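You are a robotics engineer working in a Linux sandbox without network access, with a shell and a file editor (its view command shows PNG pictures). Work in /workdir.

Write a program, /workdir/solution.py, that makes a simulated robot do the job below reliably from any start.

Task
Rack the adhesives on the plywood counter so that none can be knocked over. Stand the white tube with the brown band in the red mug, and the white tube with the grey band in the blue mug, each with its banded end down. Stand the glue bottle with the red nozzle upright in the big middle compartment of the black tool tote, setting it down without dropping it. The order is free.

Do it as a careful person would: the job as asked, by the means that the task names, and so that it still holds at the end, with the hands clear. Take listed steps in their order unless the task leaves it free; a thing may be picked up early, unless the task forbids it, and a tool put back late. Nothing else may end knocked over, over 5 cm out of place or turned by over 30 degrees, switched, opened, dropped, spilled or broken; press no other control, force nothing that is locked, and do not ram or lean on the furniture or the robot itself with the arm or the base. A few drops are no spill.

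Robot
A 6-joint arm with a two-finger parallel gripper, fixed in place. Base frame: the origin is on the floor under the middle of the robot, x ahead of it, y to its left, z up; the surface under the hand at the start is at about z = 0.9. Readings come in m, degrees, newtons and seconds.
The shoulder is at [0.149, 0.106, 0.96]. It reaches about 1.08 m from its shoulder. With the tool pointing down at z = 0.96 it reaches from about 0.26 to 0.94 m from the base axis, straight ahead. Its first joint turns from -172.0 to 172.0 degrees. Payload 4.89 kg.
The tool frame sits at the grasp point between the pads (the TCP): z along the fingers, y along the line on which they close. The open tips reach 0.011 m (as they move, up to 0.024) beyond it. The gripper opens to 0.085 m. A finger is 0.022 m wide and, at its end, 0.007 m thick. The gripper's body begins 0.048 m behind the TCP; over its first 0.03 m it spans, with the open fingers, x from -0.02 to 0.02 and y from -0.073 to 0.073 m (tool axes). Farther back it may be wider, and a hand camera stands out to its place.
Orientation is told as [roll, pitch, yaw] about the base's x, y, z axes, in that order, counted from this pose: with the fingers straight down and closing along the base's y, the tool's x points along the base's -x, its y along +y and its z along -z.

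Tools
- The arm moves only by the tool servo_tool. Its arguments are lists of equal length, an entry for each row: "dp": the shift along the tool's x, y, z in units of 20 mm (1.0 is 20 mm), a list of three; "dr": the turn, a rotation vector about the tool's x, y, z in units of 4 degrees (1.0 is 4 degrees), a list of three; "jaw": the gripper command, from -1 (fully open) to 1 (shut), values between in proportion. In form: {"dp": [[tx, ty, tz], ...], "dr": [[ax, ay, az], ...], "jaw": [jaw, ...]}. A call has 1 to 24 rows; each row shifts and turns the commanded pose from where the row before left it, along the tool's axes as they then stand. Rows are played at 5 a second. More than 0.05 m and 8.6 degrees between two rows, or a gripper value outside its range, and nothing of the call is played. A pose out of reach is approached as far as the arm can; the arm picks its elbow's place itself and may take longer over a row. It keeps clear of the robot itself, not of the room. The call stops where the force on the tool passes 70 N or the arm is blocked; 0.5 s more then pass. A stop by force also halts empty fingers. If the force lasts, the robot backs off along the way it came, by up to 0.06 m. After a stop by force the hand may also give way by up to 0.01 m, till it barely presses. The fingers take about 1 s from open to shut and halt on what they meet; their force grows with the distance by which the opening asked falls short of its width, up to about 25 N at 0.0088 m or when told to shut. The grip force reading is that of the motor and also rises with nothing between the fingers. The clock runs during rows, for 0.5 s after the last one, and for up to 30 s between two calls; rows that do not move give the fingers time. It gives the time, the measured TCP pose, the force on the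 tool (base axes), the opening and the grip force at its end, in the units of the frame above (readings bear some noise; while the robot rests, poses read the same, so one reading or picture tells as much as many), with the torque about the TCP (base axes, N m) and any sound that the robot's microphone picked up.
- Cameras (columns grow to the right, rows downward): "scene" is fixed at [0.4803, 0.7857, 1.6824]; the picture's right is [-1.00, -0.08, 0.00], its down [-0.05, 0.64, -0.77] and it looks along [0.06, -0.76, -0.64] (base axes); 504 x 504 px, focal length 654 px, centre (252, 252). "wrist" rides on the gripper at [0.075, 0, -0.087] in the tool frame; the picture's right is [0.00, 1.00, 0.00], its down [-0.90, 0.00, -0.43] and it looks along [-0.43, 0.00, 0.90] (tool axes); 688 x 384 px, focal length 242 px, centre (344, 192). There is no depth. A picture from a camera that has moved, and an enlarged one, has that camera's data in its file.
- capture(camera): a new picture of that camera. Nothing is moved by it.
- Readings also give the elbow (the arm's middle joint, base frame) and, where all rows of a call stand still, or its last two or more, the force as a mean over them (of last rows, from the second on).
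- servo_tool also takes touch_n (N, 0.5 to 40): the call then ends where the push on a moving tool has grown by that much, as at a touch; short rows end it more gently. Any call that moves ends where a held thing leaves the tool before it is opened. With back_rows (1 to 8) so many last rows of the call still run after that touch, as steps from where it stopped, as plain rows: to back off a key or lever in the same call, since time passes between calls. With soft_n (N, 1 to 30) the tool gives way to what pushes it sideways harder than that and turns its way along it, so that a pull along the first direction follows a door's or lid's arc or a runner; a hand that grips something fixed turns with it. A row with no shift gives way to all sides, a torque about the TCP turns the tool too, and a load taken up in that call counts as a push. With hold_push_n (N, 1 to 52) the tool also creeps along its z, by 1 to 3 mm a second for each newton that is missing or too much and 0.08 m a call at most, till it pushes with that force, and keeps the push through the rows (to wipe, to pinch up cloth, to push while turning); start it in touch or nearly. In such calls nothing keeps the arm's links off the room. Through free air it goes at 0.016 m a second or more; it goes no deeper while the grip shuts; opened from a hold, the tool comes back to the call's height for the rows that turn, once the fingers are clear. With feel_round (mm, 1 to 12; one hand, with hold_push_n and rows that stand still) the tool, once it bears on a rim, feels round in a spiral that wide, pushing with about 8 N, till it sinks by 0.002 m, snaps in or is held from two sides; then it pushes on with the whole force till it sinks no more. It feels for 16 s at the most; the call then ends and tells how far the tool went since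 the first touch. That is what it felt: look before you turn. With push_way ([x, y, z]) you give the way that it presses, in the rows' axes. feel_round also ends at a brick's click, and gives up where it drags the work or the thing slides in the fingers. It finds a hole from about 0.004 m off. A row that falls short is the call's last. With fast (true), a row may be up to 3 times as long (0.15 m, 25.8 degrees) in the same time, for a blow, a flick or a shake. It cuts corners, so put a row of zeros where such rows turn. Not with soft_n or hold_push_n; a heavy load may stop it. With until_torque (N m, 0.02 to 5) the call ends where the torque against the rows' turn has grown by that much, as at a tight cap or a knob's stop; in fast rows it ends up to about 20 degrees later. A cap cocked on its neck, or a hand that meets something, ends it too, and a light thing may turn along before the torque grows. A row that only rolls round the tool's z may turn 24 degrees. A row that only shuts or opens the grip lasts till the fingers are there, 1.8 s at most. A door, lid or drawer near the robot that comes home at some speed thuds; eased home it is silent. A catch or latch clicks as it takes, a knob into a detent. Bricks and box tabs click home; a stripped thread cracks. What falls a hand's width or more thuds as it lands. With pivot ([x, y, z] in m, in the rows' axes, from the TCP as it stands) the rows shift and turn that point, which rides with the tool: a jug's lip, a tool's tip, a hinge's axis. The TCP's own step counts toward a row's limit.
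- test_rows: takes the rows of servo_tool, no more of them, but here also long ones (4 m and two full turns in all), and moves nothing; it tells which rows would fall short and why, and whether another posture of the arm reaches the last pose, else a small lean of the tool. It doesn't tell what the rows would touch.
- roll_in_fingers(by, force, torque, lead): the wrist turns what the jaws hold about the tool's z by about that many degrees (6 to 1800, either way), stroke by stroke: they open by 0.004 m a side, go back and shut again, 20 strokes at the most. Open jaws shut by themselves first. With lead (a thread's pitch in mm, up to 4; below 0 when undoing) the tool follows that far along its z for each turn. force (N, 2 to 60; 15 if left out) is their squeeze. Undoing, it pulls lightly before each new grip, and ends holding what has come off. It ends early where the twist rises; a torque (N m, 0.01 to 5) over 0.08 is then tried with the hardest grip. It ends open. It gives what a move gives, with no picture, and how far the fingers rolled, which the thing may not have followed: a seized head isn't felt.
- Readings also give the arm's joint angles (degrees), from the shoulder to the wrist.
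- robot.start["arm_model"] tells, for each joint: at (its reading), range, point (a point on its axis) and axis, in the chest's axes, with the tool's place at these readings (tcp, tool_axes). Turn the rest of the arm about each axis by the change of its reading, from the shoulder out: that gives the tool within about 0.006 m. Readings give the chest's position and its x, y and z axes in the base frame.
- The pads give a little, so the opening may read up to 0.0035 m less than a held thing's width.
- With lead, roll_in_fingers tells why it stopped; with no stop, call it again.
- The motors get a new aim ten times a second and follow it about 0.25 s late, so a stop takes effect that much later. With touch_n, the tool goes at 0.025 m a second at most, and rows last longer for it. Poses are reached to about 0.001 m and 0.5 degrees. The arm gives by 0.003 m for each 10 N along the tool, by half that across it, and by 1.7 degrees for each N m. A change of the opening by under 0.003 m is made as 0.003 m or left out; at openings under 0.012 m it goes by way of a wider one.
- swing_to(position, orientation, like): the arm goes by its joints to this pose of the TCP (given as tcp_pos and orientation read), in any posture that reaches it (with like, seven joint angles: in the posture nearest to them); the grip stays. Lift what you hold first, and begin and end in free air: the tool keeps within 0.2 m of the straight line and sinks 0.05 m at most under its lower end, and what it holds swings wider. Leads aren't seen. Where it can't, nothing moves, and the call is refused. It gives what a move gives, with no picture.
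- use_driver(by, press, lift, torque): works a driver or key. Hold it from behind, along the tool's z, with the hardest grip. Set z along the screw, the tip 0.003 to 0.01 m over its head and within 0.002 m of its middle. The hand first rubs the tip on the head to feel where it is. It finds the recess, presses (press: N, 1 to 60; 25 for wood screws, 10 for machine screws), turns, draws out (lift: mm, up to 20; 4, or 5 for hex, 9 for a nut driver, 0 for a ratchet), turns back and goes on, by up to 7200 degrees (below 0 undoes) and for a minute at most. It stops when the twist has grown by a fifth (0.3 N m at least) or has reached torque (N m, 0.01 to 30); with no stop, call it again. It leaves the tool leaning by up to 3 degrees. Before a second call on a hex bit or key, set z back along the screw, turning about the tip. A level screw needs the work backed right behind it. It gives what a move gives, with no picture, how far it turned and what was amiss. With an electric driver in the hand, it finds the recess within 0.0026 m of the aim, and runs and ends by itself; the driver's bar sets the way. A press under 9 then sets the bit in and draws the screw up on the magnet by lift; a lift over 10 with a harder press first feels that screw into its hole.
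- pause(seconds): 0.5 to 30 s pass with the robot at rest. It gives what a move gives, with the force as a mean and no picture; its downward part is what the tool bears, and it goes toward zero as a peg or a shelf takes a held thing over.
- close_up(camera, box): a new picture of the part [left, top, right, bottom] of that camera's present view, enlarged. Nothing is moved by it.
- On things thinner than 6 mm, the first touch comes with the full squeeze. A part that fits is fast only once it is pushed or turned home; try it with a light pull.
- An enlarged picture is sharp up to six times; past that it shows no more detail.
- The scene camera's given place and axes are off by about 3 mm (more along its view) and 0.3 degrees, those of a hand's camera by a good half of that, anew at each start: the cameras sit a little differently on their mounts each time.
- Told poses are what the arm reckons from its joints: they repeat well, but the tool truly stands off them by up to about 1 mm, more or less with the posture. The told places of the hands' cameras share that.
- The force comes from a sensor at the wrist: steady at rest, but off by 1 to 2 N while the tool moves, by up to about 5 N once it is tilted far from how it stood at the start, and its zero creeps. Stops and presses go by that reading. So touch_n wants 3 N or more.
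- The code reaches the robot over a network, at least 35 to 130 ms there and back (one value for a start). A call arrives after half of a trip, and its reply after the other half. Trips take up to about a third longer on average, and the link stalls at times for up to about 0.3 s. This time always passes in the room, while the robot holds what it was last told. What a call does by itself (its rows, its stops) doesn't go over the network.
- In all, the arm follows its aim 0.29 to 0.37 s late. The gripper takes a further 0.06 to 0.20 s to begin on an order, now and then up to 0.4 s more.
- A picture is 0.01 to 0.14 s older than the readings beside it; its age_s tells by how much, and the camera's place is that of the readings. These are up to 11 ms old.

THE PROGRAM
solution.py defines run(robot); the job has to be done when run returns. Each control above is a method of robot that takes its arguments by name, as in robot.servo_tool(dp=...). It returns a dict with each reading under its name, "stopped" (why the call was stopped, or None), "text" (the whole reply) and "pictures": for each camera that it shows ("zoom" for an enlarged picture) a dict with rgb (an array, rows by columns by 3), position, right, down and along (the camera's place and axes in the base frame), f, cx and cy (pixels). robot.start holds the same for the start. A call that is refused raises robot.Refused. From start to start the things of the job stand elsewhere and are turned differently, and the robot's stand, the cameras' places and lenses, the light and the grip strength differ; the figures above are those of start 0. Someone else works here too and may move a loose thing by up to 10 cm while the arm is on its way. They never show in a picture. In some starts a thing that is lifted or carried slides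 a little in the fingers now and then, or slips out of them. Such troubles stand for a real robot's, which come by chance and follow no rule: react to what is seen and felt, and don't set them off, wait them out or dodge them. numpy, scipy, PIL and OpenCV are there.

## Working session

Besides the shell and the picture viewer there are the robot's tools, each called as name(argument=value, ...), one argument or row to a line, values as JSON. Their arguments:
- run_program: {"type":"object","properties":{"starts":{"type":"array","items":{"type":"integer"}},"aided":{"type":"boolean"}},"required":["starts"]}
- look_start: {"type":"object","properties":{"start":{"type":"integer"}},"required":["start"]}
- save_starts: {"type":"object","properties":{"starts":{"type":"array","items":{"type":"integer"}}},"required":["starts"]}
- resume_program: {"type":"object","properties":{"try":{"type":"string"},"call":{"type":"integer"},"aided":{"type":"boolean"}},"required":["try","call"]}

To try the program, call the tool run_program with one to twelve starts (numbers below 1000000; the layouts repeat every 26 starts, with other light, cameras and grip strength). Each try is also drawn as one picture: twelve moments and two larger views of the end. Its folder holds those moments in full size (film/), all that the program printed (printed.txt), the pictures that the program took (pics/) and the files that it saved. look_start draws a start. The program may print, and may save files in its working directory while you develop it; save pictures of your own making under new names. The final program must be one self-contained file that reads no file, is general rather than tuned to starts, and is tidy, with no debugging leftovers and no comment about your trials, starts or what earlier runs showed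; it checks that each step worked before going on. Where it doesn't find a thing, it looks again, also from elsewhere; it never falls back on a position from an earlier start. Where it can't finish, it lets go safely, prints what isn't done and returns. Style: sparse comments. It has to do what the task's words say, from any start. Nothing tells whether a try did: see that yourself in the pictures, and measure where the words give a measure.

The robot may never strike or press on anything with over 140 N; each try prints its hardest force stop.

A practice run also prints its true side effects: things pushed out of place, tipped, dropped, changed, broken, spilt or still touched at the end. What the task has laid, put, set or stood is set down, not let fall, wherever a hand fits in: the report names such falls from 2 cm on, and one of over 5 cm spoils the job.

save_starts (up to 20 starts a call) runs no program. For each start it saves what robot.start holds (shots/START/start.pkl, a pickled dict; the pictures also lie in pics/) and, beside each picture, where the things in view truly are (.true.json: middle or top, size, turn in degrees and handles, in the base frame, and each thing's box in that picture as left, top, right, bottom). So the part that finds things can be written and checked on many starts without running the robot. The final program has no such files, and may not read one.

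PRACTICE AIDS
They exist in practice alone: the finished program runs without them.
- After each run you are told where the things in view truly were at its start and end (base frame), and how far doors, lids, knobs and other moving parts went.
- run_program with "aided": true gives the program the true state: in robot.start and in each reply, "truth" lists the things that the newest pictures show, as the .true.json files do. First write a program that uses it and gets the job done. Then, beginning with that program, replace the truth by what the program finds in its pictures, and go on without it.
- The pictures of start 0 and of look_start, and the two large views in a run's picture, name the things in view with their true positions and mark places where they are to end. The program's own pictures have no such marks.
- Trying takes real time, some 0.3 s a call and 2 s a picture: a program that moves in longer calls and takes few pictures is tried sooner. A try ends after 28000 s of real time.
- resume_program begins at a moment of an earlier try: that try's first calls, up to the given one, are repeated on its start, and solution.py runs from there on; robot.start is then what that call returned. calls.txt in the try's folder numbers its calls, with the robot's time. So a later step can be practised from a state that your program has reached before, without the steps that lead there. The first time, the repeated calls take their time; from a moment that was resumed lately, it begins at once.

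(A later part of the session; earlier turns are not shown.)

View /workdir/dev/a.png

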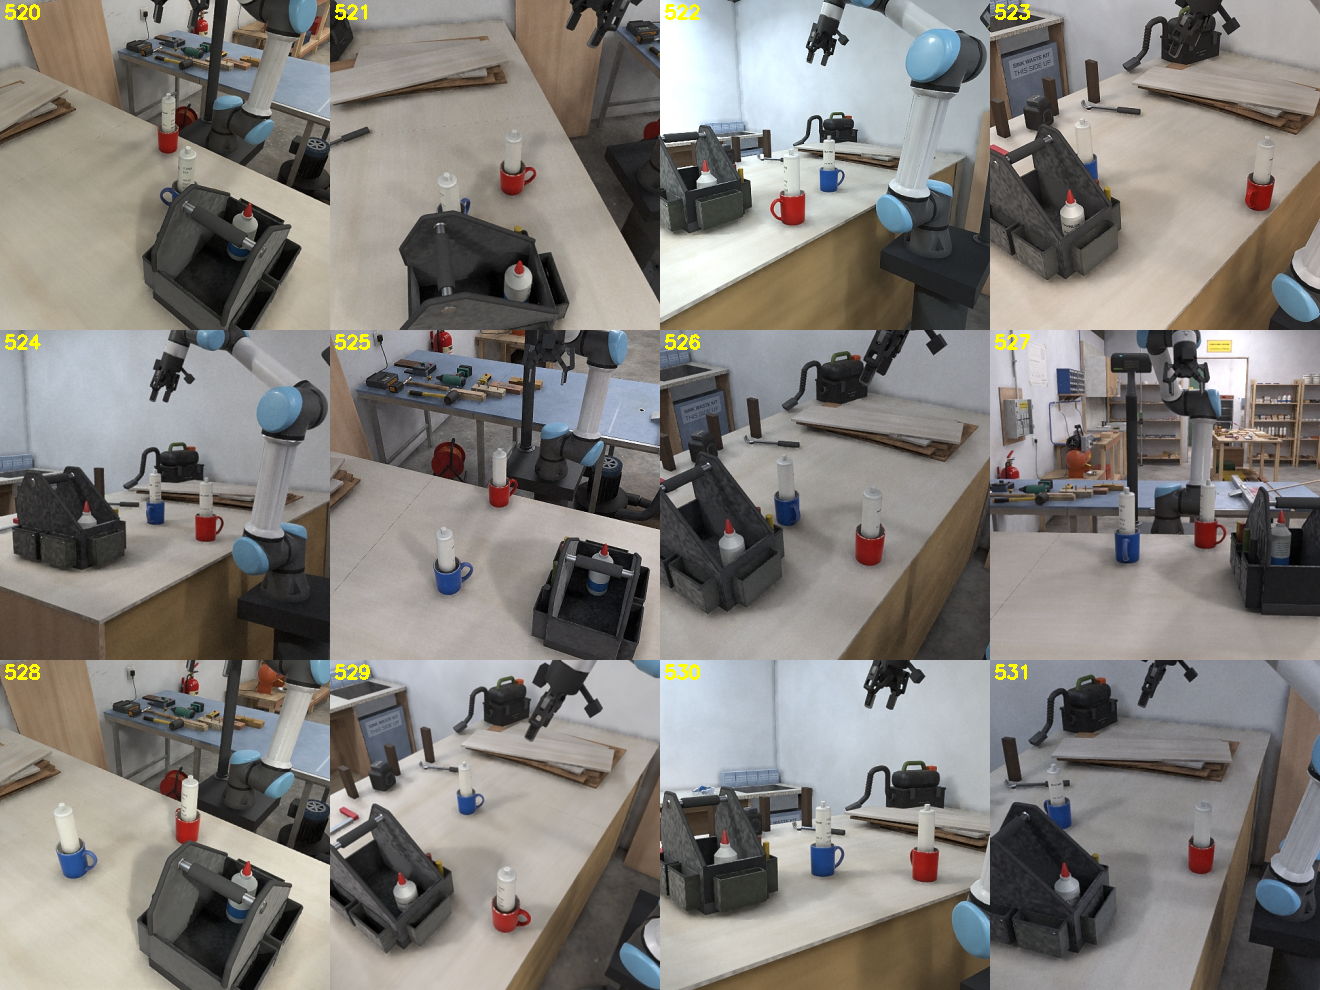

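run_program(
  starts=[532,533,534,535,536,537,538,539,540,541,542,543],
)

```text
start 532: the program ran to its end; ended at 198 s after 134 calls; force stops 0; side effects: none; picture: runs/022_start532/film.png
truly, at the start (base frame, m): panel bond cartridge middle [0.526, -0.111, 1.014], turned 22.0 degrees; mug middle [0.624, 0.131, 0.947], turned 1.0 degrees; silicone cartridge middle [0.63, -0.28, 1.014], turned -78.0 degrees; mug middle [0.778, -0.067, 0.947], turned -4.0 degrees; glue bottle middle [0.947, -0.216, 0.992], turned 100.0 degrees; tool tote top [0.755, 0.379, 0.908], turned 0.0 degrees
truly, at the end (base frame, m): panel bond cartridge middle [0.608, 0.129, 1.021], turned 49.0 degrees; mug middle [0.624, 0.131, 0.947], turned 1.0 degrees; silicone cartridge middle [0.763, -0.066, 1.021], turned -58.0 degrees; mug middle [0.778, -0.067, 0.947], turned -4.0 degrees; glue bottle middle [0.71, 0.377, 1.0], turned 104.0 degrees; tool tote top [0.755, 0.379, 0.908], turned 0.0 degrees
The brown tube is in the red mug.
The grey tube is in the blue mug.
The glue bottle is in the tote.

start 533: the program ran to its end; ended at 227 s after 142 calls; force stops 0; side effects: none; picture: runs/022_start533/film.png
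truly, at the start (base frame, m): panel bond cartridge middle [0.154, -0.498, 1.014], turned -166.0 degrees; mug middle [0.528, -0.253, 0.947], turned 150.0 degrees; silicone cartridge middle [0.251, -0.339, 1.014], turned 27.0 degrees; mug middle [0.707, -0.501, 0.947], turned 6.0 degrees; glue bottle middle [0.753, -0.733, 0.992], turned -42.0 degrees; tool tote top [0.802, -0.125, 0.908], turned -45.0 degrees
truly, at the end (base frame, m): panel bond cartridge middle [0.545, -0.264, 1.021], turned -75.0 degrees; mug middle [0.528, -0.253, 0.947], turned 150.0 degrees; silicone cartridge middle [0.688, -0.502, 1.021], turned 79.0 degrees; mug middle [0.707, -0.501, 0.947], turned 6.0 degrees; glue bottle middle [0.769, -0.091, 1.0], turned -40.0 degrees; tool tote top [0.802, -0.125, 0.908], turned -45.0 degrees
The brown tube is in the red mug.
The grey tube is in the blue mug.
The glue bottle is in the tote.

start 534: the program ran to its end; ended at 193 s after 136 calls; force stops 0; side effects: none; picture: runs/022_start534/film.png
truly, at the start (base frame, m): panel bond cartridge middle [0.665, -0.167, 1.014], turned 157.0 degrees; mug middle [0.577, 0.19, 0.947], turned -176.0 degrees; silicone cartridge middle [0.524, -0.05, 1.014], turned 60.0 degrees; mug middle [0.827, 0.24, 0.947], turned 80.0 degrees; glue bottle middle [1.007, -0.041, 0.992], turned 0.0 degrees; tool tote top [0.655, 0.479, 0.908], turned 0.0 degrees
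truly, at the end (base frame, m): panel bond cartridge middle [0.592, 0.188, 1.021], turned -169.0 degrees; mug middle [0.577, 0.19, 0.947], turned -176.0 degrees; silicone cartridge middle [0.822, 0.223, 1.021], turned 83.0 degrees; mug middle [0.827, 0.24, 0.947], turned 80.0 degrees; glue bottle middle [0.604, 0.478, 1.0], turned 3.0 degrees; tool tote top [0.655, 0.479, 0.908], turned 0.0 degrees
The brown tube is in the red mug.
The grey tube is in the blue mug.
The glue bottle is in the tote.

start 535: the program ran to its end; ended at 206 s after 138 calls; force stops 0; side effects: none; picture: runs/022_start535/film.png
truly, at the start (base frame, m): panel bond cartridge middle [0.478, -0.109, 1.014], turned -55.0 degrees; mug middle [0.422, 0.062, 0.947], turned 132.0 degrees; silicone cartridge middle [0.503, -0.262, 1.014], turned 58.0 degrees; mug middle [0.642, -0.005, 0.947], turned -5.0 degrees; glue bottle middle [0.977, -0.001, 0.992], turned 39.0 degrees
truly, at the end (base frame, m): panel bond cartridge middle [0.434, 0.047, 1.021], turned -33.0 degrees; mug middle [0.422, 0.062, 0.947], turned 132.0 degrees; silicone cartridge middle [0.624, -0.006, 1.021], turned 87.0 degrees; mug middle [0.642, -0.005, 0.947], turned -4.0 degrees; glue bottle middle [0.656, 0.375, 1.0], turned 39.0 degrees
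The brown tube is in the red mug.
The grey tube is in the blue mug.
The glue bottle is in the tote.

start 536: the program ran to its end; ended at 203 s after 140 calls; force stops 0; side effects: none; picture: runs/022_start536/film.png
truly, at the start (base frame, m): panel bond cartridge middle [0.613, -0.527, 1.014], turned -145.0 degrees; mug middle [0.54, 0.025, 0.947], turned 22.0 degrees; silicone cartridge middle [0.561, -0.215, 1.014], turned 7.0 degrees; mug middle [0.963, -0.067, 0.947], turned -35.0 degrees; glue bottle middle [1.035, -0.205, 0.992], turned -30.0 degrees; tool tote top [0.805, 0.229, 0.908], turned 0.0 degrees
truly, at the end (base frame, m): panel bond cartridge middle [0.522, 0.016, 1.021], turned -99.0 degrees; mug middle [0.54, 0.025, 0.947], turned 22.0 degrees; silicone cartridge middle [0.946, -0.057, 1.021], turned 27.0 degrees; mug middle [0.963, -0.067, 0.947], turned -35.0 degrees; glue bottle middle [0.756, 0.231, 1.0], turned -28.0 degrees; tool tote top [0.805, 0.229, 0.908], turned 0.0 degrees
The brown tube is in the red mug.
The grey tube is in the blue mug.
The glue bottle is in the tote.

start 537: the program ran to its end; ended at 196 s after 133 calls; force stops 0; side effects: none; picture: runs/022_start537/film.png
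truly, at the start (base frame, m): panel bond cartridge middle [0.573, -0.28, 1.014], turned 92.0 degrees; mug middle [0.378, 0.159, 0.947], turned -126.0 degrees; silicone cartridge middle [0.439, -0.223, 1.014], turned 84.0 degrees; mug middle [0.856, -0.044, 0.947], turned -176.0 degrees; glue bottle middle [0.806, 0.136, 0.992], turned 12.0 degrees
truly, at the end (base frame, m): panel bond cartridge middle [0.389, 0.172, 1.021], turned 149.0 degrees; mug middle [0.378, 0.159, 0.947], turned -126.0 degrees; silicone cartridge middle [0.875, -0.043, 1.021], turned 112.0 degrees; mug middle [0.856, -0.044, 0.947], turned -176.0 degrees; glue bottle middle [0.614, 0.432, 1.0], turned 2.0 degrees
The brown tube is in the red mug.
The grey tube is in the blue mug.
The glue bottle is in the tote.

start 538: the program ran to its end; ended at 182 s after 130 calls; force stops 0; side effects: none; picture: runs/022_start538/film.png
truly, at the start (base frame, m): panel bond cartridge middle [0.307, -0.318, 1.014], turned -107.0 degrees; mug middle [0.344, -0.047, 0.947], turned 74.0 degrees; silicone cartridge middle [0.573, -0.316, 1.014], turned 147.0 degrees; mug middle [0.827, -0.218, 0.947], turned -161.0 degrees; glue bottle middle [1.002, -0.113, 0.992], turned -176.0 degrees; nut driver middle [0.58, 0.169, 0.983], turned 0.0 degrees; nut driver middle [0.62, 0.169, 0.987], turned 0.0 degrees
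truly, at the end (base frame, m): panel bond cartridge middle [0.34, -0.066, 1.021], turned -69.0 degrees; mug middle [0.344, -0.047, 0.947], turned 74.0 degrees; silicone cartridge middle [0.843, -0.212, 1.021], turned 163.0 degrees; mug middle [0.827, -0.218, 0.947], turned -161.0 degrees; glue bottle middle [0.607, 0.276, 1.0], turned -169.0 degrees
truly, parts that move: first clamp pad slides from 0 (shut) to 12 (open) mm: 0 at the start, 0 to 0 on the way, 0 at the end; first clamp jaw slides from 0 (shut) to 70 (open) mm: 0 at the start, 0 to 0 on the way, 0 at the end
The brown tube is in the red mug.
The grey tube is in the blue mug.
The glue bottle is in the tote.

start 539: the program ran to its end; ended at 196 s after 136 calls; force stops 0; side effects: none; picture: runs/022_start539/film.png
truly, at the start (base frame, m): panel bond cartridge middle [0.509, -0.171, 1.014], turned -178.0 degrees; mug middle [0.357, -0.208, 0.947], turned -96.0 degrees; silicone cartridge middle [0.688, -0.39, 1.014], turned 110.0 degrees; mug middle [0.769, 0.046, 0.947], turned -57.0 degrees; glue bottle middle [1.03, -0.153, 0.992], turned 149.0 degrees
truly, at the end (base frame, m): panel bond cartridge middle [0.361, -0.191, 1.021], turned 170.0 degrees; mug middle [0.357, -0.208, 0.947], turned -96.0 degrees; silicone cartridge middle [0.761, 0.06, 1.021], turned 147.0 degrees; mug middle [0.769, 0.046, 0.947], turned -57.0 degrees; glue bottle middle [0.656, 0.33, 1.0], turned 158.0 degrees; tool tote top [0.705, 0.329, 0.908], turned 0.0 degrees
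The brown tube is in the red mug.
The grey tube is in the blue mug.
The glue bottle is in the tote.

start 540: the program ran to its end; ended at 194 s after 135 calls; force stops 0; side effects: none; picture: runs/022_start540/film.png
truly, at the start (base frame, m): panel bond cartridge middle [0.472, -0.104, 1.014], turned 160.0 degrees; mug middle [0.577, 0.08, 0.947], turned -124.0 degrees; silicone cartridge middle [0.42, -0.019, 1.014], turned -43.0 degrees; mug middle [0.696, -0.007, 0.947], turned 91.0 degrees; glue bottle middle [1.117, 0.006, 0.992], turned 84.0 degrees; tool tote top [0.655, 0.379, 0.908], turned 0.0 degrees
truly, at the end (base frame, m): panel bond cartridge middle [0.587, 0.097, 1.021], turned -176.0 degrees; mug middle [0.577, 0.08, 0.947], turned -124.0 degrees; silicone cartridge middle [0.696, -0.025, 1.021], turned -41.0 degrees; mug middle [0.696, -0.007, 0.947], turned 91.0 degrees; glue bottle middle [0.609, 0.379, 1.0], turned 63.0 degrees; tool tote top [0.655, 0.379, 0.908], turned 0.0 degrees
truly, parts that move: first clamp pad slides from 0 (shut) to 12 (open) mm: 0 at the start, 0 to 0 on the way, 0 at the end; first clamp jaw slides from 0 (shut) to 70 (open) mm: 0 at the start, 0 to 0 on the way, 0 at the end
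The brown tube is in the red mug.
The grey tube is in the blue mug.
The glue bottle is in the tote.

start 541: the program ran to its end; ended at 196 s after 133 calls; force stops 0; side effects: none; picture: runs/022_start541/film.png
truly, at the start (base frame, m): panel bond cartridge middle [0.658, -0.343, 1.014], turned 122.0 degrees; mug middle [0.638, 0.007, 0.947], turned -109.0 degrees; silicone cartridge middle [0.833, -0.016, 1.014], turned 143.0 degrees; mug middle [0.974, 0.076, 0.947], turned -113.0 degrees; glue bottle middle [0.971, -0.288, 0.992], turned 119.0 degrees; tool tote top [0.755, 0.329, 0.908], turned 0.0 degrees
truly, at the end (base frame, m): panel bond cartridge middle [0.643, 0.025, 1.021], turned 153.0 degrees; mug middle [0.638, 0.007, 0.947], turned -109.0 degrees; silicone cartridge middle [0.979, 0.093, 1.021], turned 150.0 degrees; mug middle [0.974, 0.076, 0.947], turned -113.0 degrees; glue bottle middle [0.707, 0.329, 1.0], turned 137.0 degrees; tool tote top [0.755, 0.329, 0.908], turned 0.0 degrees
truly, parts that move: first clamp jaw slides from 0 (shut) to 70 (open) mm: 0 at the start, 0 to 0 on the way, 0 at the end; first clamp pad slides from 0 (shut) to 12 (open) mm: 0 at the start, 0 to 0 on the way, 0 at the end
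The brown tube is in the red mug.
The grey tube is in the blue mug.
The glue bottle is in the tote.

start 542: the program ran to its end; ended at 207 s after 136 calls; force stops 0; side effects: none; picture: runs/022_start542/film.png
truly, at the start (base frame, m): panel bond cartridge middle [0.494, -0.388, 1.014], turned 98.0 degrees; mug middle [0.616, 0.114, 0.947], turned -123.0 degrees; silicone cartridge middle [0.56, -0.133, 1.014], turned -59.0 degrees; mug middle [0.726, -0.207, 0.947], turned -113.0 degrees; glue bottle middle [0.886, 0.024, 0.992], turned 7.0 degrees; tool tote top [0.705, 0.329, 0.908], turned 0.0 degrees
truly, at the end (base frame, m): panel bond cartridge middle [0.626, 0.132, 1.021], turned -167.0 degrees; mug middle [0.616, 0.114, 0.947], turned -123.0 degrees; silicone cartridge middle [0.734, -0.192, 1.021], turned -60.0 degrees; mug middle [0.726, -0.207, 0.947], turned -113.0 degrees; glue bottle middle [0.66, 0.328, 1.0], turned 4.0 degrees
The brown tube is in the red mug.
The grey tube is in the blue mug.
The glue bottle is in the tote.

start 543: the program ran to its end; ended at 63 s after 77 calls; force stops 0; side effects: none; picture: runs/022_start543/film.png
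truly, at the start (base frame, m): panel bond cartridge middle [0.687, -0.241, 1.014], turned 26.0 degrees; mug middle [0.579, -0.231, 0.947], turned 6.0 degrees; silicone cartridge middle [0.586, -0.372, 1.014], turned 9.0 degrees; mug middle [0.618, -0.031, 0.947], turned 69.0 degrees; glue bottle middle [0.732, 0.049, 0.992], turned -4.0 degrees
truly, at the end (base frame, m): panel bond cartridge middle [0.687, -0.241, 1.014], turned 26.0 degrees; mug middle [0.579, -0.231, 0.947], turned 6.0 degrees; silicone cartridge middle [0.586, -0.372, 1.014], turned 9.0 degrees; mug middle [0.618, -0.031, 0.947], turned 69.0 degrees; glue bottle middle [0.732, 0.049, 0.992], turned -4.0 degrees
Starting over: the arm fell short.
Starting over: the arm fell short.
Starting over: the arm fell short.
Starting over: the arm fell short.
Starting over: the arm fell short.
Starting over: the arm fell short.
Starting over: the arm fell short.
Starting over: the arm fell short.
Starting over: the arm fell short.
Starting over: the arm fell short.
Starting over: the arm fell short.
Starting over: the arm fell short.
Starting over: the arm fell short.
Starting over: the arm fell short.
Starting over: the arm fell short.
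Starting over: the arm fell short.
Starting over: the arm fell short.
Starting over: the arm fell short.
Starting over: the arm fell short.
Starting over: the arm fell short.
The brown tube is NOT in the red mug.
The grey tube is NOT in the blue mug.
The glue bottle is NOT in the tote.
```

```bash
cd /workdir; head -14 runs/022_start543/calls.txt | cut -c1-260; ls runs/022_start543/pics | head -20
```

```text
1 1.6 s servo_tool
2 3.7 s pause
3 3.7 s capture
4 3.8 s capture
5 4.8 s servo_tool
6 6.9 s pause
7 7.0 s capture
8 7.0 s capture
9 8.0 s servo_tool
10 10.1 s pause
11 10.2 s capture
12 10.3 s capture
13 11.3 s servo_tool
14 13.3 s pause
000_scene.json
000_scene.png
000_wrist.json
000_wrist.png
003_wrist.json
003_wrist.png
004_scene.json
004_scene.png
007_wrist.json
007_wrist.png
008_scene.json
008_scene.png
011_wrist.json
011_wrist.png
012_scene.json
012_scene.png
015_wrist.json
015_wrist.png
016_scene.json
016_scene.png
```

View /workdir/runs/022_start543/film.png

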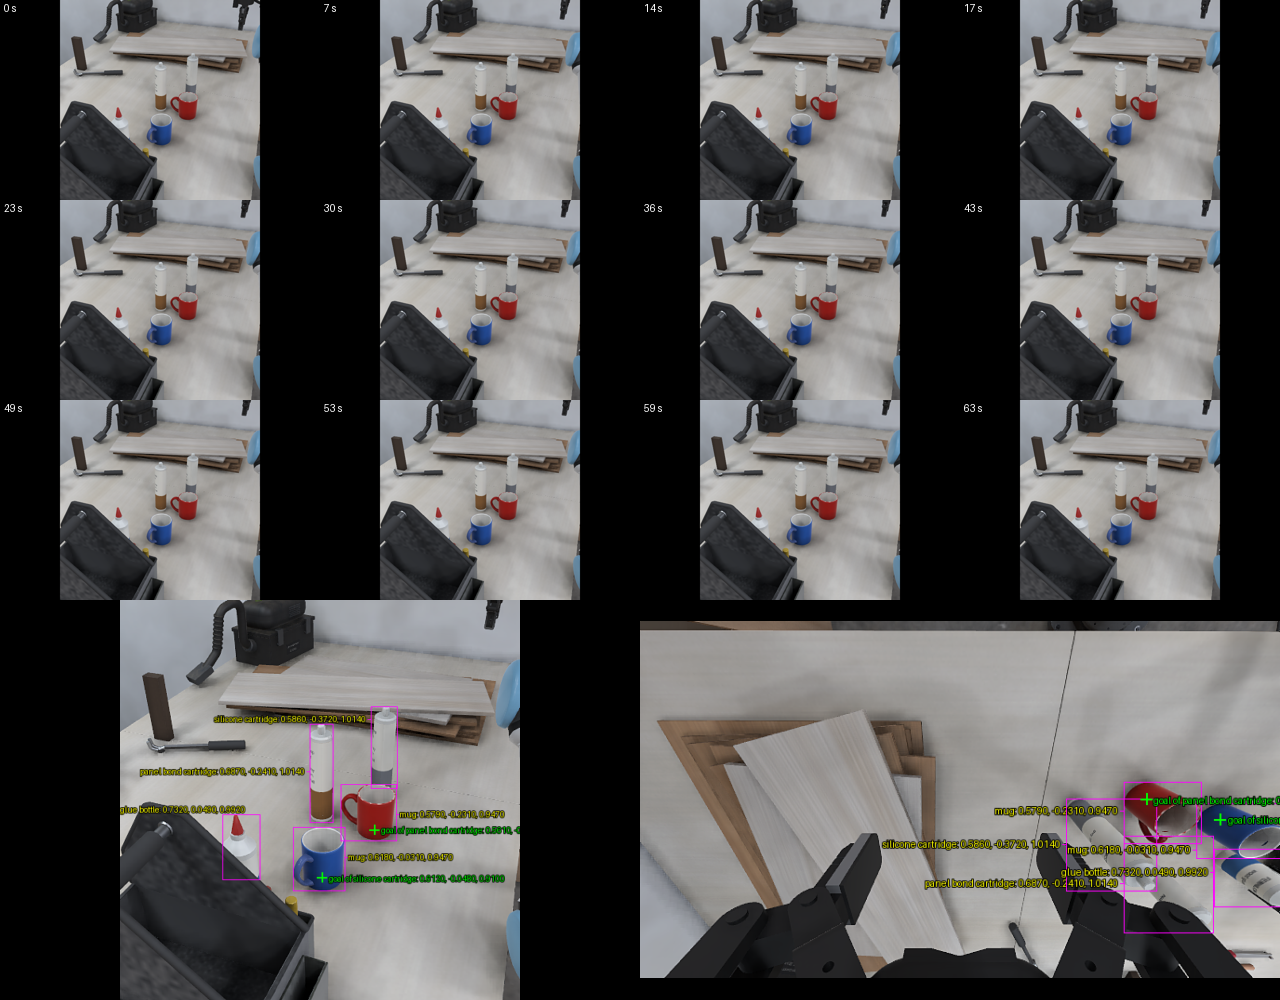

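save_starts(
  starts=[543],
)

```text
shots/543: start.pkl, pics/000_scene.true.json, pics/000_wrist.true.json
```

```bash
cd /workdir && ls && cat build.sh && wc -l src/*.py && cat src/f_job.py
```

```text
__pycache__
build.sh
dev
pics
runs
shots
solution.py
src
start0
#!/bin/sh
cd /workdir
cat src/a_geom.py src/b_plan.py src/c_see.py src/d_hand.py src/e_watch.py src/f_job.py "$@" > solution.py
python -m py_compile solution.py && wc -l solution.py
  233 src/a_geom.py
  225 src/b_plan.py
  490 src/c_see.py
   82 src/d_hand.py
  160 src/e_watch.py
  372 src/f_job.py
 1562 total


# Two rounds of places to look from: bearing, distance from the arm's base, height and tilt.
STATIONS = [
    [(30, 0.42, 1.42, 0), (8, 0.45, 1.42, 22), (-10, 0.36, 1.42, -8), (-30, 0.45, 1.42, 22), (-50, 0.44, 1.4, 0)],
    [(-58, 0.5, 1.33, 15), (-35, 0.58, 1.33, 15), (-10, 0.6, 1.33, 15), (15, 0.55, 1.35, 10), (20, 0.38, 1.33, -10)],
]
TRIES = 6
MOVED = 0.012
EMPTY = 0.006


class Trouble(Exception):
    """A step didn't work; the job goes on from a fresh look."""


class Job:
    def __init__(self, robot):
        self.refused = robot.Refused
        self.hand = Hand(robot)
        self.arm = Arm(robot.start)
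        self.planner = Planner(self.arm)
        self.watch = Watch(robot, self.hand, self.arm)
        self.world, self.racked = self.watch.world, self.watch.racked
        self.load = self.bias = self.gripped = None
        self.places = {}
        self.tries = dict.fromkeys(HOMES, 0)

    def station(self, bearing, distance, height, tilt):
        return np.r_[self.arm.base[:2] + distance * heading(rad(bearing))[:2], height, rad(bearing), rad(tilt)]

    def obstacles(self):
        return self.watch.others(self.watch.held)

    def slipped(self):
        return self.load and self.hand.width < self.gripped - 0.006

    def after(self, why=None):
        """Checks the outcome of a move."""
        if self.load:
            self.world[self.load.name] = carried(self.load, self.hand.pose)
        if self.slipped():
            raise Trouble(f"the {self.load.name} slipped")
        if why:
            raise Trouble(why)

    def glide(self, goal, step=0.03):
        self.after(self.hand.glide(goal, step))

    def way_to(self, goal):
        way = self.planner.route(self.hand.pose, goal, self.obstacles(), self.hand.width, self.load)
        if way is None:
            raise Trouble("there is no clear way")
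        return way

    def go_along(self, way):
        for pose in way:
            self.glide(pose)
        self.after(self.hand.settle(way[-1]))

    def travel(self, goal):
        self.go_along(self.way_to(goal))

    def approach(self, goal):
        """Travels with looks on the last stretch; False where they show that something has moved."""
        path = np.vstack([self.hand.pose, self.way_to(goal)])
        covered = np.append(0, np.cumsum(norm(np.diff(path, axis=0) * [1, 1, 1, 0.05, 0.05]) + 1e-6))
        done = 0
        for halt in covered[-1] - np.array([0.2, 0.09]):
            if halt > done + 0.05:
                corners = path[(covered > done) & (covered < halt)]
                self.go_along([*corners, np.array([np.interp(halt, covered, column) for column in path.T])])
                if self.check()[1] > MOVED:
                    return False
                done = halt
        self.go_along(path[covered > done])
        return True

    def survey(self):
        """Looks for what has no known place, and from other stations for what is then still missing."""
        for name, home in HOMES.items():
            if name in self.watch.handled - self.world.keys() and KINDS[home] == "mug" and home in self.world:
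                self.look_into(name)
        for stations in STATIONS:
            if len(self.world) == len(KINDS):
                break
            shots = []
            for k, station in enumerate(stations):
                self.travel(self.station(*station))
                shots += self.watch.shoot(BOTH if k in (1, 4) else WRIST)
            self.watch.survey(shots)
        for name, thing in self.world.items():
            self.places.setdefault(name, thing.foot)

    def look_into(self, name):
        """Looks for a lost tube in its mug."""
        mug = self.world[HOMES[name]]
        inside = Thing(name, mug.foot + MUG_FLOOR * UP)
        poses = np.array([np.r_[mug.foot - back * heading(yaw) + 0.32 * UP, yaw, 0]
                          for back in (0, 0.03, 0.06) for yaw in self.planner.bearing(mug.foot) + rad([0, -40, 40])])
        poses = poses[self.arm.clearance(poses, self.obstacles()) > 0.03]
        if len(poses):
            self.travel(poses[0])
            views = self.watch.look()
            self.watch.track(views)
            if self.watch.in_mug(name, views):
                self.world[name] = inside
                self.racked.add(name)

    def lookout(self, thing):
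        """A pose near a thing from which the hand's camera sees it well."""
        bearing = self.planner.bearing(thing.foot)
        tilt = lean_of(self.load) if self.load else 0
        poses = np.array([np.r_[thing.foot - back * heading(yaw) + side * heading(yaw + np.pi / 2) + up * UP, yaw, tilt]
                          for yaw in bearing + rad([0, -35, 35, -70, 70]) for back in (0, 0.1, 0.2, 0.32)
                          for side in (-0.12, 0, 0.12) for up in (0.34, 0.46)])
        poses = poses[self.arm.clearance(poses, self.obstacles(), self.hand.width, self.load) > 0.04]
        if not len(poses):
            raise Trouble(f"there is no view of the {thing.name}")
        effort = norm((poses - self.hand.pose) * [1, 1, 1, 0.15, 0]) + norm(poses[:, :3] - thing.foot)
        return poses[np.argmax([min(self.watch.shows(thing, pose, self.load), 1) for pose in poses] - 0.4 * effort)]

    def check(self, target=None, cameras=BOTH):
        """Looks at the target and the load; tells whether the target shows, and how far anything has moved."""
        before = dict(self.world)
        views = self.watch.look(cameras)
        if self.load:
            self.sense_load(views)
        seen = self.watch.track(views, target)
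        return seen, max((apart(self.world[name], thing) for name, thing in before.items()), default=0)

    def find_again(self, name):
        self.travel(self.lookout(self.world[name]))
        if not self.check(name)[0]:
            self.watch.forget(name)
            raise Trouble(f"the {name} isn't where it was")
        self.watch.displaced.discard(name)

    def seen_load(self, views):
        """The load as the pictures have it, in the tool frame, or None."""
        pose, axes = self.hand.pose, tool_axes(self.hand.pose)
        thing, score, weight = fit_in_hand(carried(self.load, pose), pose[:3], axes[:, 1], views, self.obstacles())
        if score > SEEN and weight > 0.5:
            return Thing(thing.name, (thing.foot - pose[:3]) @ axes, thing.axis @ axes)
        return None

    def sense_load(self, views):
        seen = self.seen_load(views)
        if seen:
            load = Thing(seen.name, seen.foot - self.bias[0], unit(seen.axis - self.bias[1]))
            if apart(load, self.load) > 0.007:
                self.load = load
                self.after()

    def take(self, name):
        """Picks a thing up, and tells whether this grip gets it home."""
        wary = True
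        for _ in range(8):
            cost, load, leg, direct = self.planner.move_for(name, self.world)
            if cost >= HOPELESS:
                self.watch.forget(name)
                raise Trouble(f"there is no way to take the {name}")
            if not self.approach(backed(leg.pose, BACK_OFF)):
                continue
            seen, there = self.close_in(name, load, leg, wary)
            if there:
                break
            if not seen:
                before = self.world[name]
                self.find_again(name)
                wary = apart(self.world[name], before) > MOVED
        else:
            raise Trouble(f"the {name} doesn't stay put")

        self.hand.grip(0)
        self.watch.handled.add(name)
        if abs(self.hand.width + 0.001 - 2 * SHAPES[load.kind][0][2]) > 0.005:
            if self.hand.width < EMPTY and seen:
                self.watch.wrong.append(self.world[name])
            elif self.hand.width < EMPTY:
                self.watch.decoys.append(centre_of(self.world[name]))
            self.watch.forget(name)
            self.release(leg.opening)
            raise Trouble(f"the grip missed the {name}")
        pose = self.hand.pose
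        foot = (self.world[name].foot - pose[:3]) @ tool_axes(pose) * [1, 0, 1]
        self.load, self.watch.held, self.gripped = Thing(name, foot, load.axis), name, self.hand.width
        sight = self.seen_load(self.watch.look())
        if not sight or apart(sight, self.load) > MOVED:
            sight = self.load
        self.bias = sight.foot - foot, sight.axis - load.axis
        self.glide(pose + leg.clear - leg.pose, 0.01)
        return direct

    def close_in(self, name, load, leg, wary):
        """Brings the open fingers round a thing by stages; tells whether it shows, and whether they got there."""
        self.hand.grip(leg.opening)
        for distance in (BACK_OFF, 0.055, 0):
            if distance < BACK_OFF:
                self.glide(backed(leg.pose, distance), 0.02)
                self.after(self.hand.settle(backed(leg.pose, distance)))
            seen, change = self.check(name, BOTH if distance == BACK_OFF else WRIST)
            if change > MOVED or wary and (seen is False or seen is None and distance == BACK_OFF):
                self.glide(backed(leg.pose, BACK_OFF), 0.02)
                return seen, False
            leg = self.planner.take(self.world[name], load, self.world, near=leg.pose[3])
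        self.after(self.hand.settle(leg.pose))
        return seen, True

    def lower(self, leg, tolerance):
        """Lowers the load till it touches; tells whether that was at the right height."""
        for height, step in ((0.015, 0.005), (-0.015, 0.002)):
            stop = self.hand.feel(shifted(leg.pose, height * UP), step)
            self.after()
            if stop:
                return "force" in stop and self.hand.pose[2] - leg.pose[2] < tolerance
        return False

    def release(self, opening):
        self.hand.grip(opening)
        self.load = self.watch.held = None
        self.glide(backed(self.hand.pose, BACK_OFF), 0.02)
        self.hand.grip(OPEN)

    def withdraw(self):
        """Takes the empty hand back or up, whichever is free."""
        pose = self.hand.pose
        ends = np.array([backed(pose, BACK_OFF), shifted(pose, BACK_OFF * UP), pose])
        gaps = self.arm.clearance(between(ends, pose, 5), self.obstacles(), self.hand.width).min(0)
        self.glide(ends[np.argmax(np.minimum(gaps, 0.005))], 0.02)
        self.hand.grip(OPEN)

    def rack(self):
        """Sets the load down in its mug or in the tote."""
        name, home = self.load.name, HOMES[self.load.name]
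        near, misses, wary = None, 0, True
        for _ in range(10):
            leg = self.planner.to_home(self.load, self.world, near)
            if leg.cost >= HOPELESS or misses == 3:
                break
            if home in self.watch.displaced or self.watch.shows(self.world[home], leg.clear, self.load) < 0.3:
                wary = wary and home not in self.watch.displaced
                self.find_again(home)
                leg = self.planner.to_home(self.load, self.world, near)
            if not self.approach(leg.clear):
                continue
            near = leg.clear[3]
            seen, change = self.check(home)
            if seen is False and wary:
                self.watch.displaced.add(home)
            if home in self.watch.displaced or change > MOVED:
                continue
            leg = self.planner.to_home(self.load, self.world, near)
            self.travel(leg.clear)
            before = self.world[home]
            if self.lower(leg, 0.01 + 0.003 * misses):
                seen = self.watch.track(self.watch.look(), home)
                if (seen is not False or not wary) and apart(self.world[home], before) < 0.015:
                    self.racked.add(name)
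                    self.release(leg.opening)
                    return
            misses += 1
            self.watch.displaced.add(home)
            self.glide(shifted(leg.clear, 0.02 * UP), 0.02)
        raise Trouble(f"the {name} doesn't go into the {home}")

    def set_aside(self):
        """Leaves the load on free counter, between places where things have stood."""
        pairs = itertools.combinations(self.places.values(), 2)
        spots = np.array([a + t * (b - a) for a, b in pairs for t in (0, 0.25, 0.5, 0.75, 1)])
        for attempt in range(6):
            leg = self.planner.to_counter(self.load, self.world, spots)
            if leg.cost >= HOPELESS:
                leg = self.planner.to_counter(self.load, self.world, spots, lying=True)
            self.travel(leg.clear)
            if self.check()[1] > 0.005 and attempt < 3:
                continue
            if self.lower(leg, 0.012 + 0.004 * attempt):
                self.release(OPEN)
                return
            self.glide(leg.clear, 0.02)
            spots = spots[norm((spots - self.world[self.load.name].foot)[:, :2]) > 0.03]
        raise Trouble(f"there is no place for the {self.load.name}")

    def verify(self, names):
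        views = self.watch.look()
        self.watch.track(views)
        for name in [name for name in names if self.watch.out_of_home(name, views)]:
            self.watch.forget(name)

    def after_slip(self):
        """Lets go of a load that has slipped, unless it still hangs high by a thin part."""
        name, pose = self.load.name, self.hand.pose
        self.load, self.gripped = slid_to(self.load, self.hand.width), self.hand.width
        foot = carried(self.load, pose).foot
        if self.hand.width > EMPTY:
            if foot[2] > COUNTER + 0.12:
                return
            self.hand.feel(shifted(pose, min(COUNTER - 0.01 - foot[2], -0.003) * UP), 0.003)
            self.hand.grip(TOTE_OPENING)
        self.load = self.watch.held = None
        self.watch.forget(name)
        below = Thing(name, np.append(foot[:2], COUNTER + TOTE_FLOOR))
        if HOMES[name] == "tote" and in_tote(below, self.world):
            self.world[name] = below
        self.withdraw()

    def recover(self):
        """Takes a fresh look after trouble, and ends with an empty hand."""
        self.hand.rest(1.5)
        if self.slipped():
            self.after_slip()
        if self.load and self.arm.clearance(self.hand.pose, self.obstacles(), self.hand.width, self.load) < 0:
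            self.hand.glide(shifted(self.hand.pose, 0.12 * UP), 0.01)
        self.after()
        self.check()
        if self.load:
            self.set_aside()

    def let_go(self):
        """Lowers the load where it is, onto whatever lies below."""
        pose = self.hand.pose
        self.hand.feel(shifted(pose, (COUNTER + 0.02 - pose[2]) * UP), 0.004)
        self.hand.grip(OPEN)
        self.hand.glide(backed(self.hand.pose, BACK_OFF), 0.02)

    def step(self):
        """Racks one thing, or checks the finished work; tells whether there may be more to do."""
        if self.watch.counter is None:
            self.glide(np.r_[self.hand.pose[:2], 1.38, self.hand.pose[3:]])
        self.survey()
        todo = [name for name, home in HOMES.items()
                if {name, home} <= self.world.keys() - self.racked and self.tries[name] < TRIES]
        if not todo:
            racked = set(self.racked)
            self.travel(self.station(*STATIONS[0][1]))
            self.verify(racked)
            return self.racked != racked
        name = self.planner.order(todo, self.world)[0]
        thing = self.world[name]
        self.tries[name] += 1
        landed = HOMES[name] == "tote" and thing.upright and in_tote(thing, self.world)
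        if landed and (self.tries[name] > 3 or self.planner.move_for(name, self.world)[0] >= HOPELESS):
            self.racked.add(name)
        elif self.take(name):
            self.rack()
            self.verify([name])
        else:
            self.set_aside()
        return True

    def work(self):
        troubled = False
        for _ in range(TRIES * len(HOMES) + 2):
            try:
                if troubled:
                    self.recover()
                    troubled = False
                if not self.step():
                    break
            except (Trouble, self.refused) as trouble:
                print(f"Starting over: {trouble}.")
                troubled = True
        if self.load:
            self.let_go()


def run(robot):
    job = Job(robot)
    job.work()
    for name, home in HOMES.items():
        print(f"The {name} is {'' if name in job.racked else 'NOT '}in the {home}.")
```

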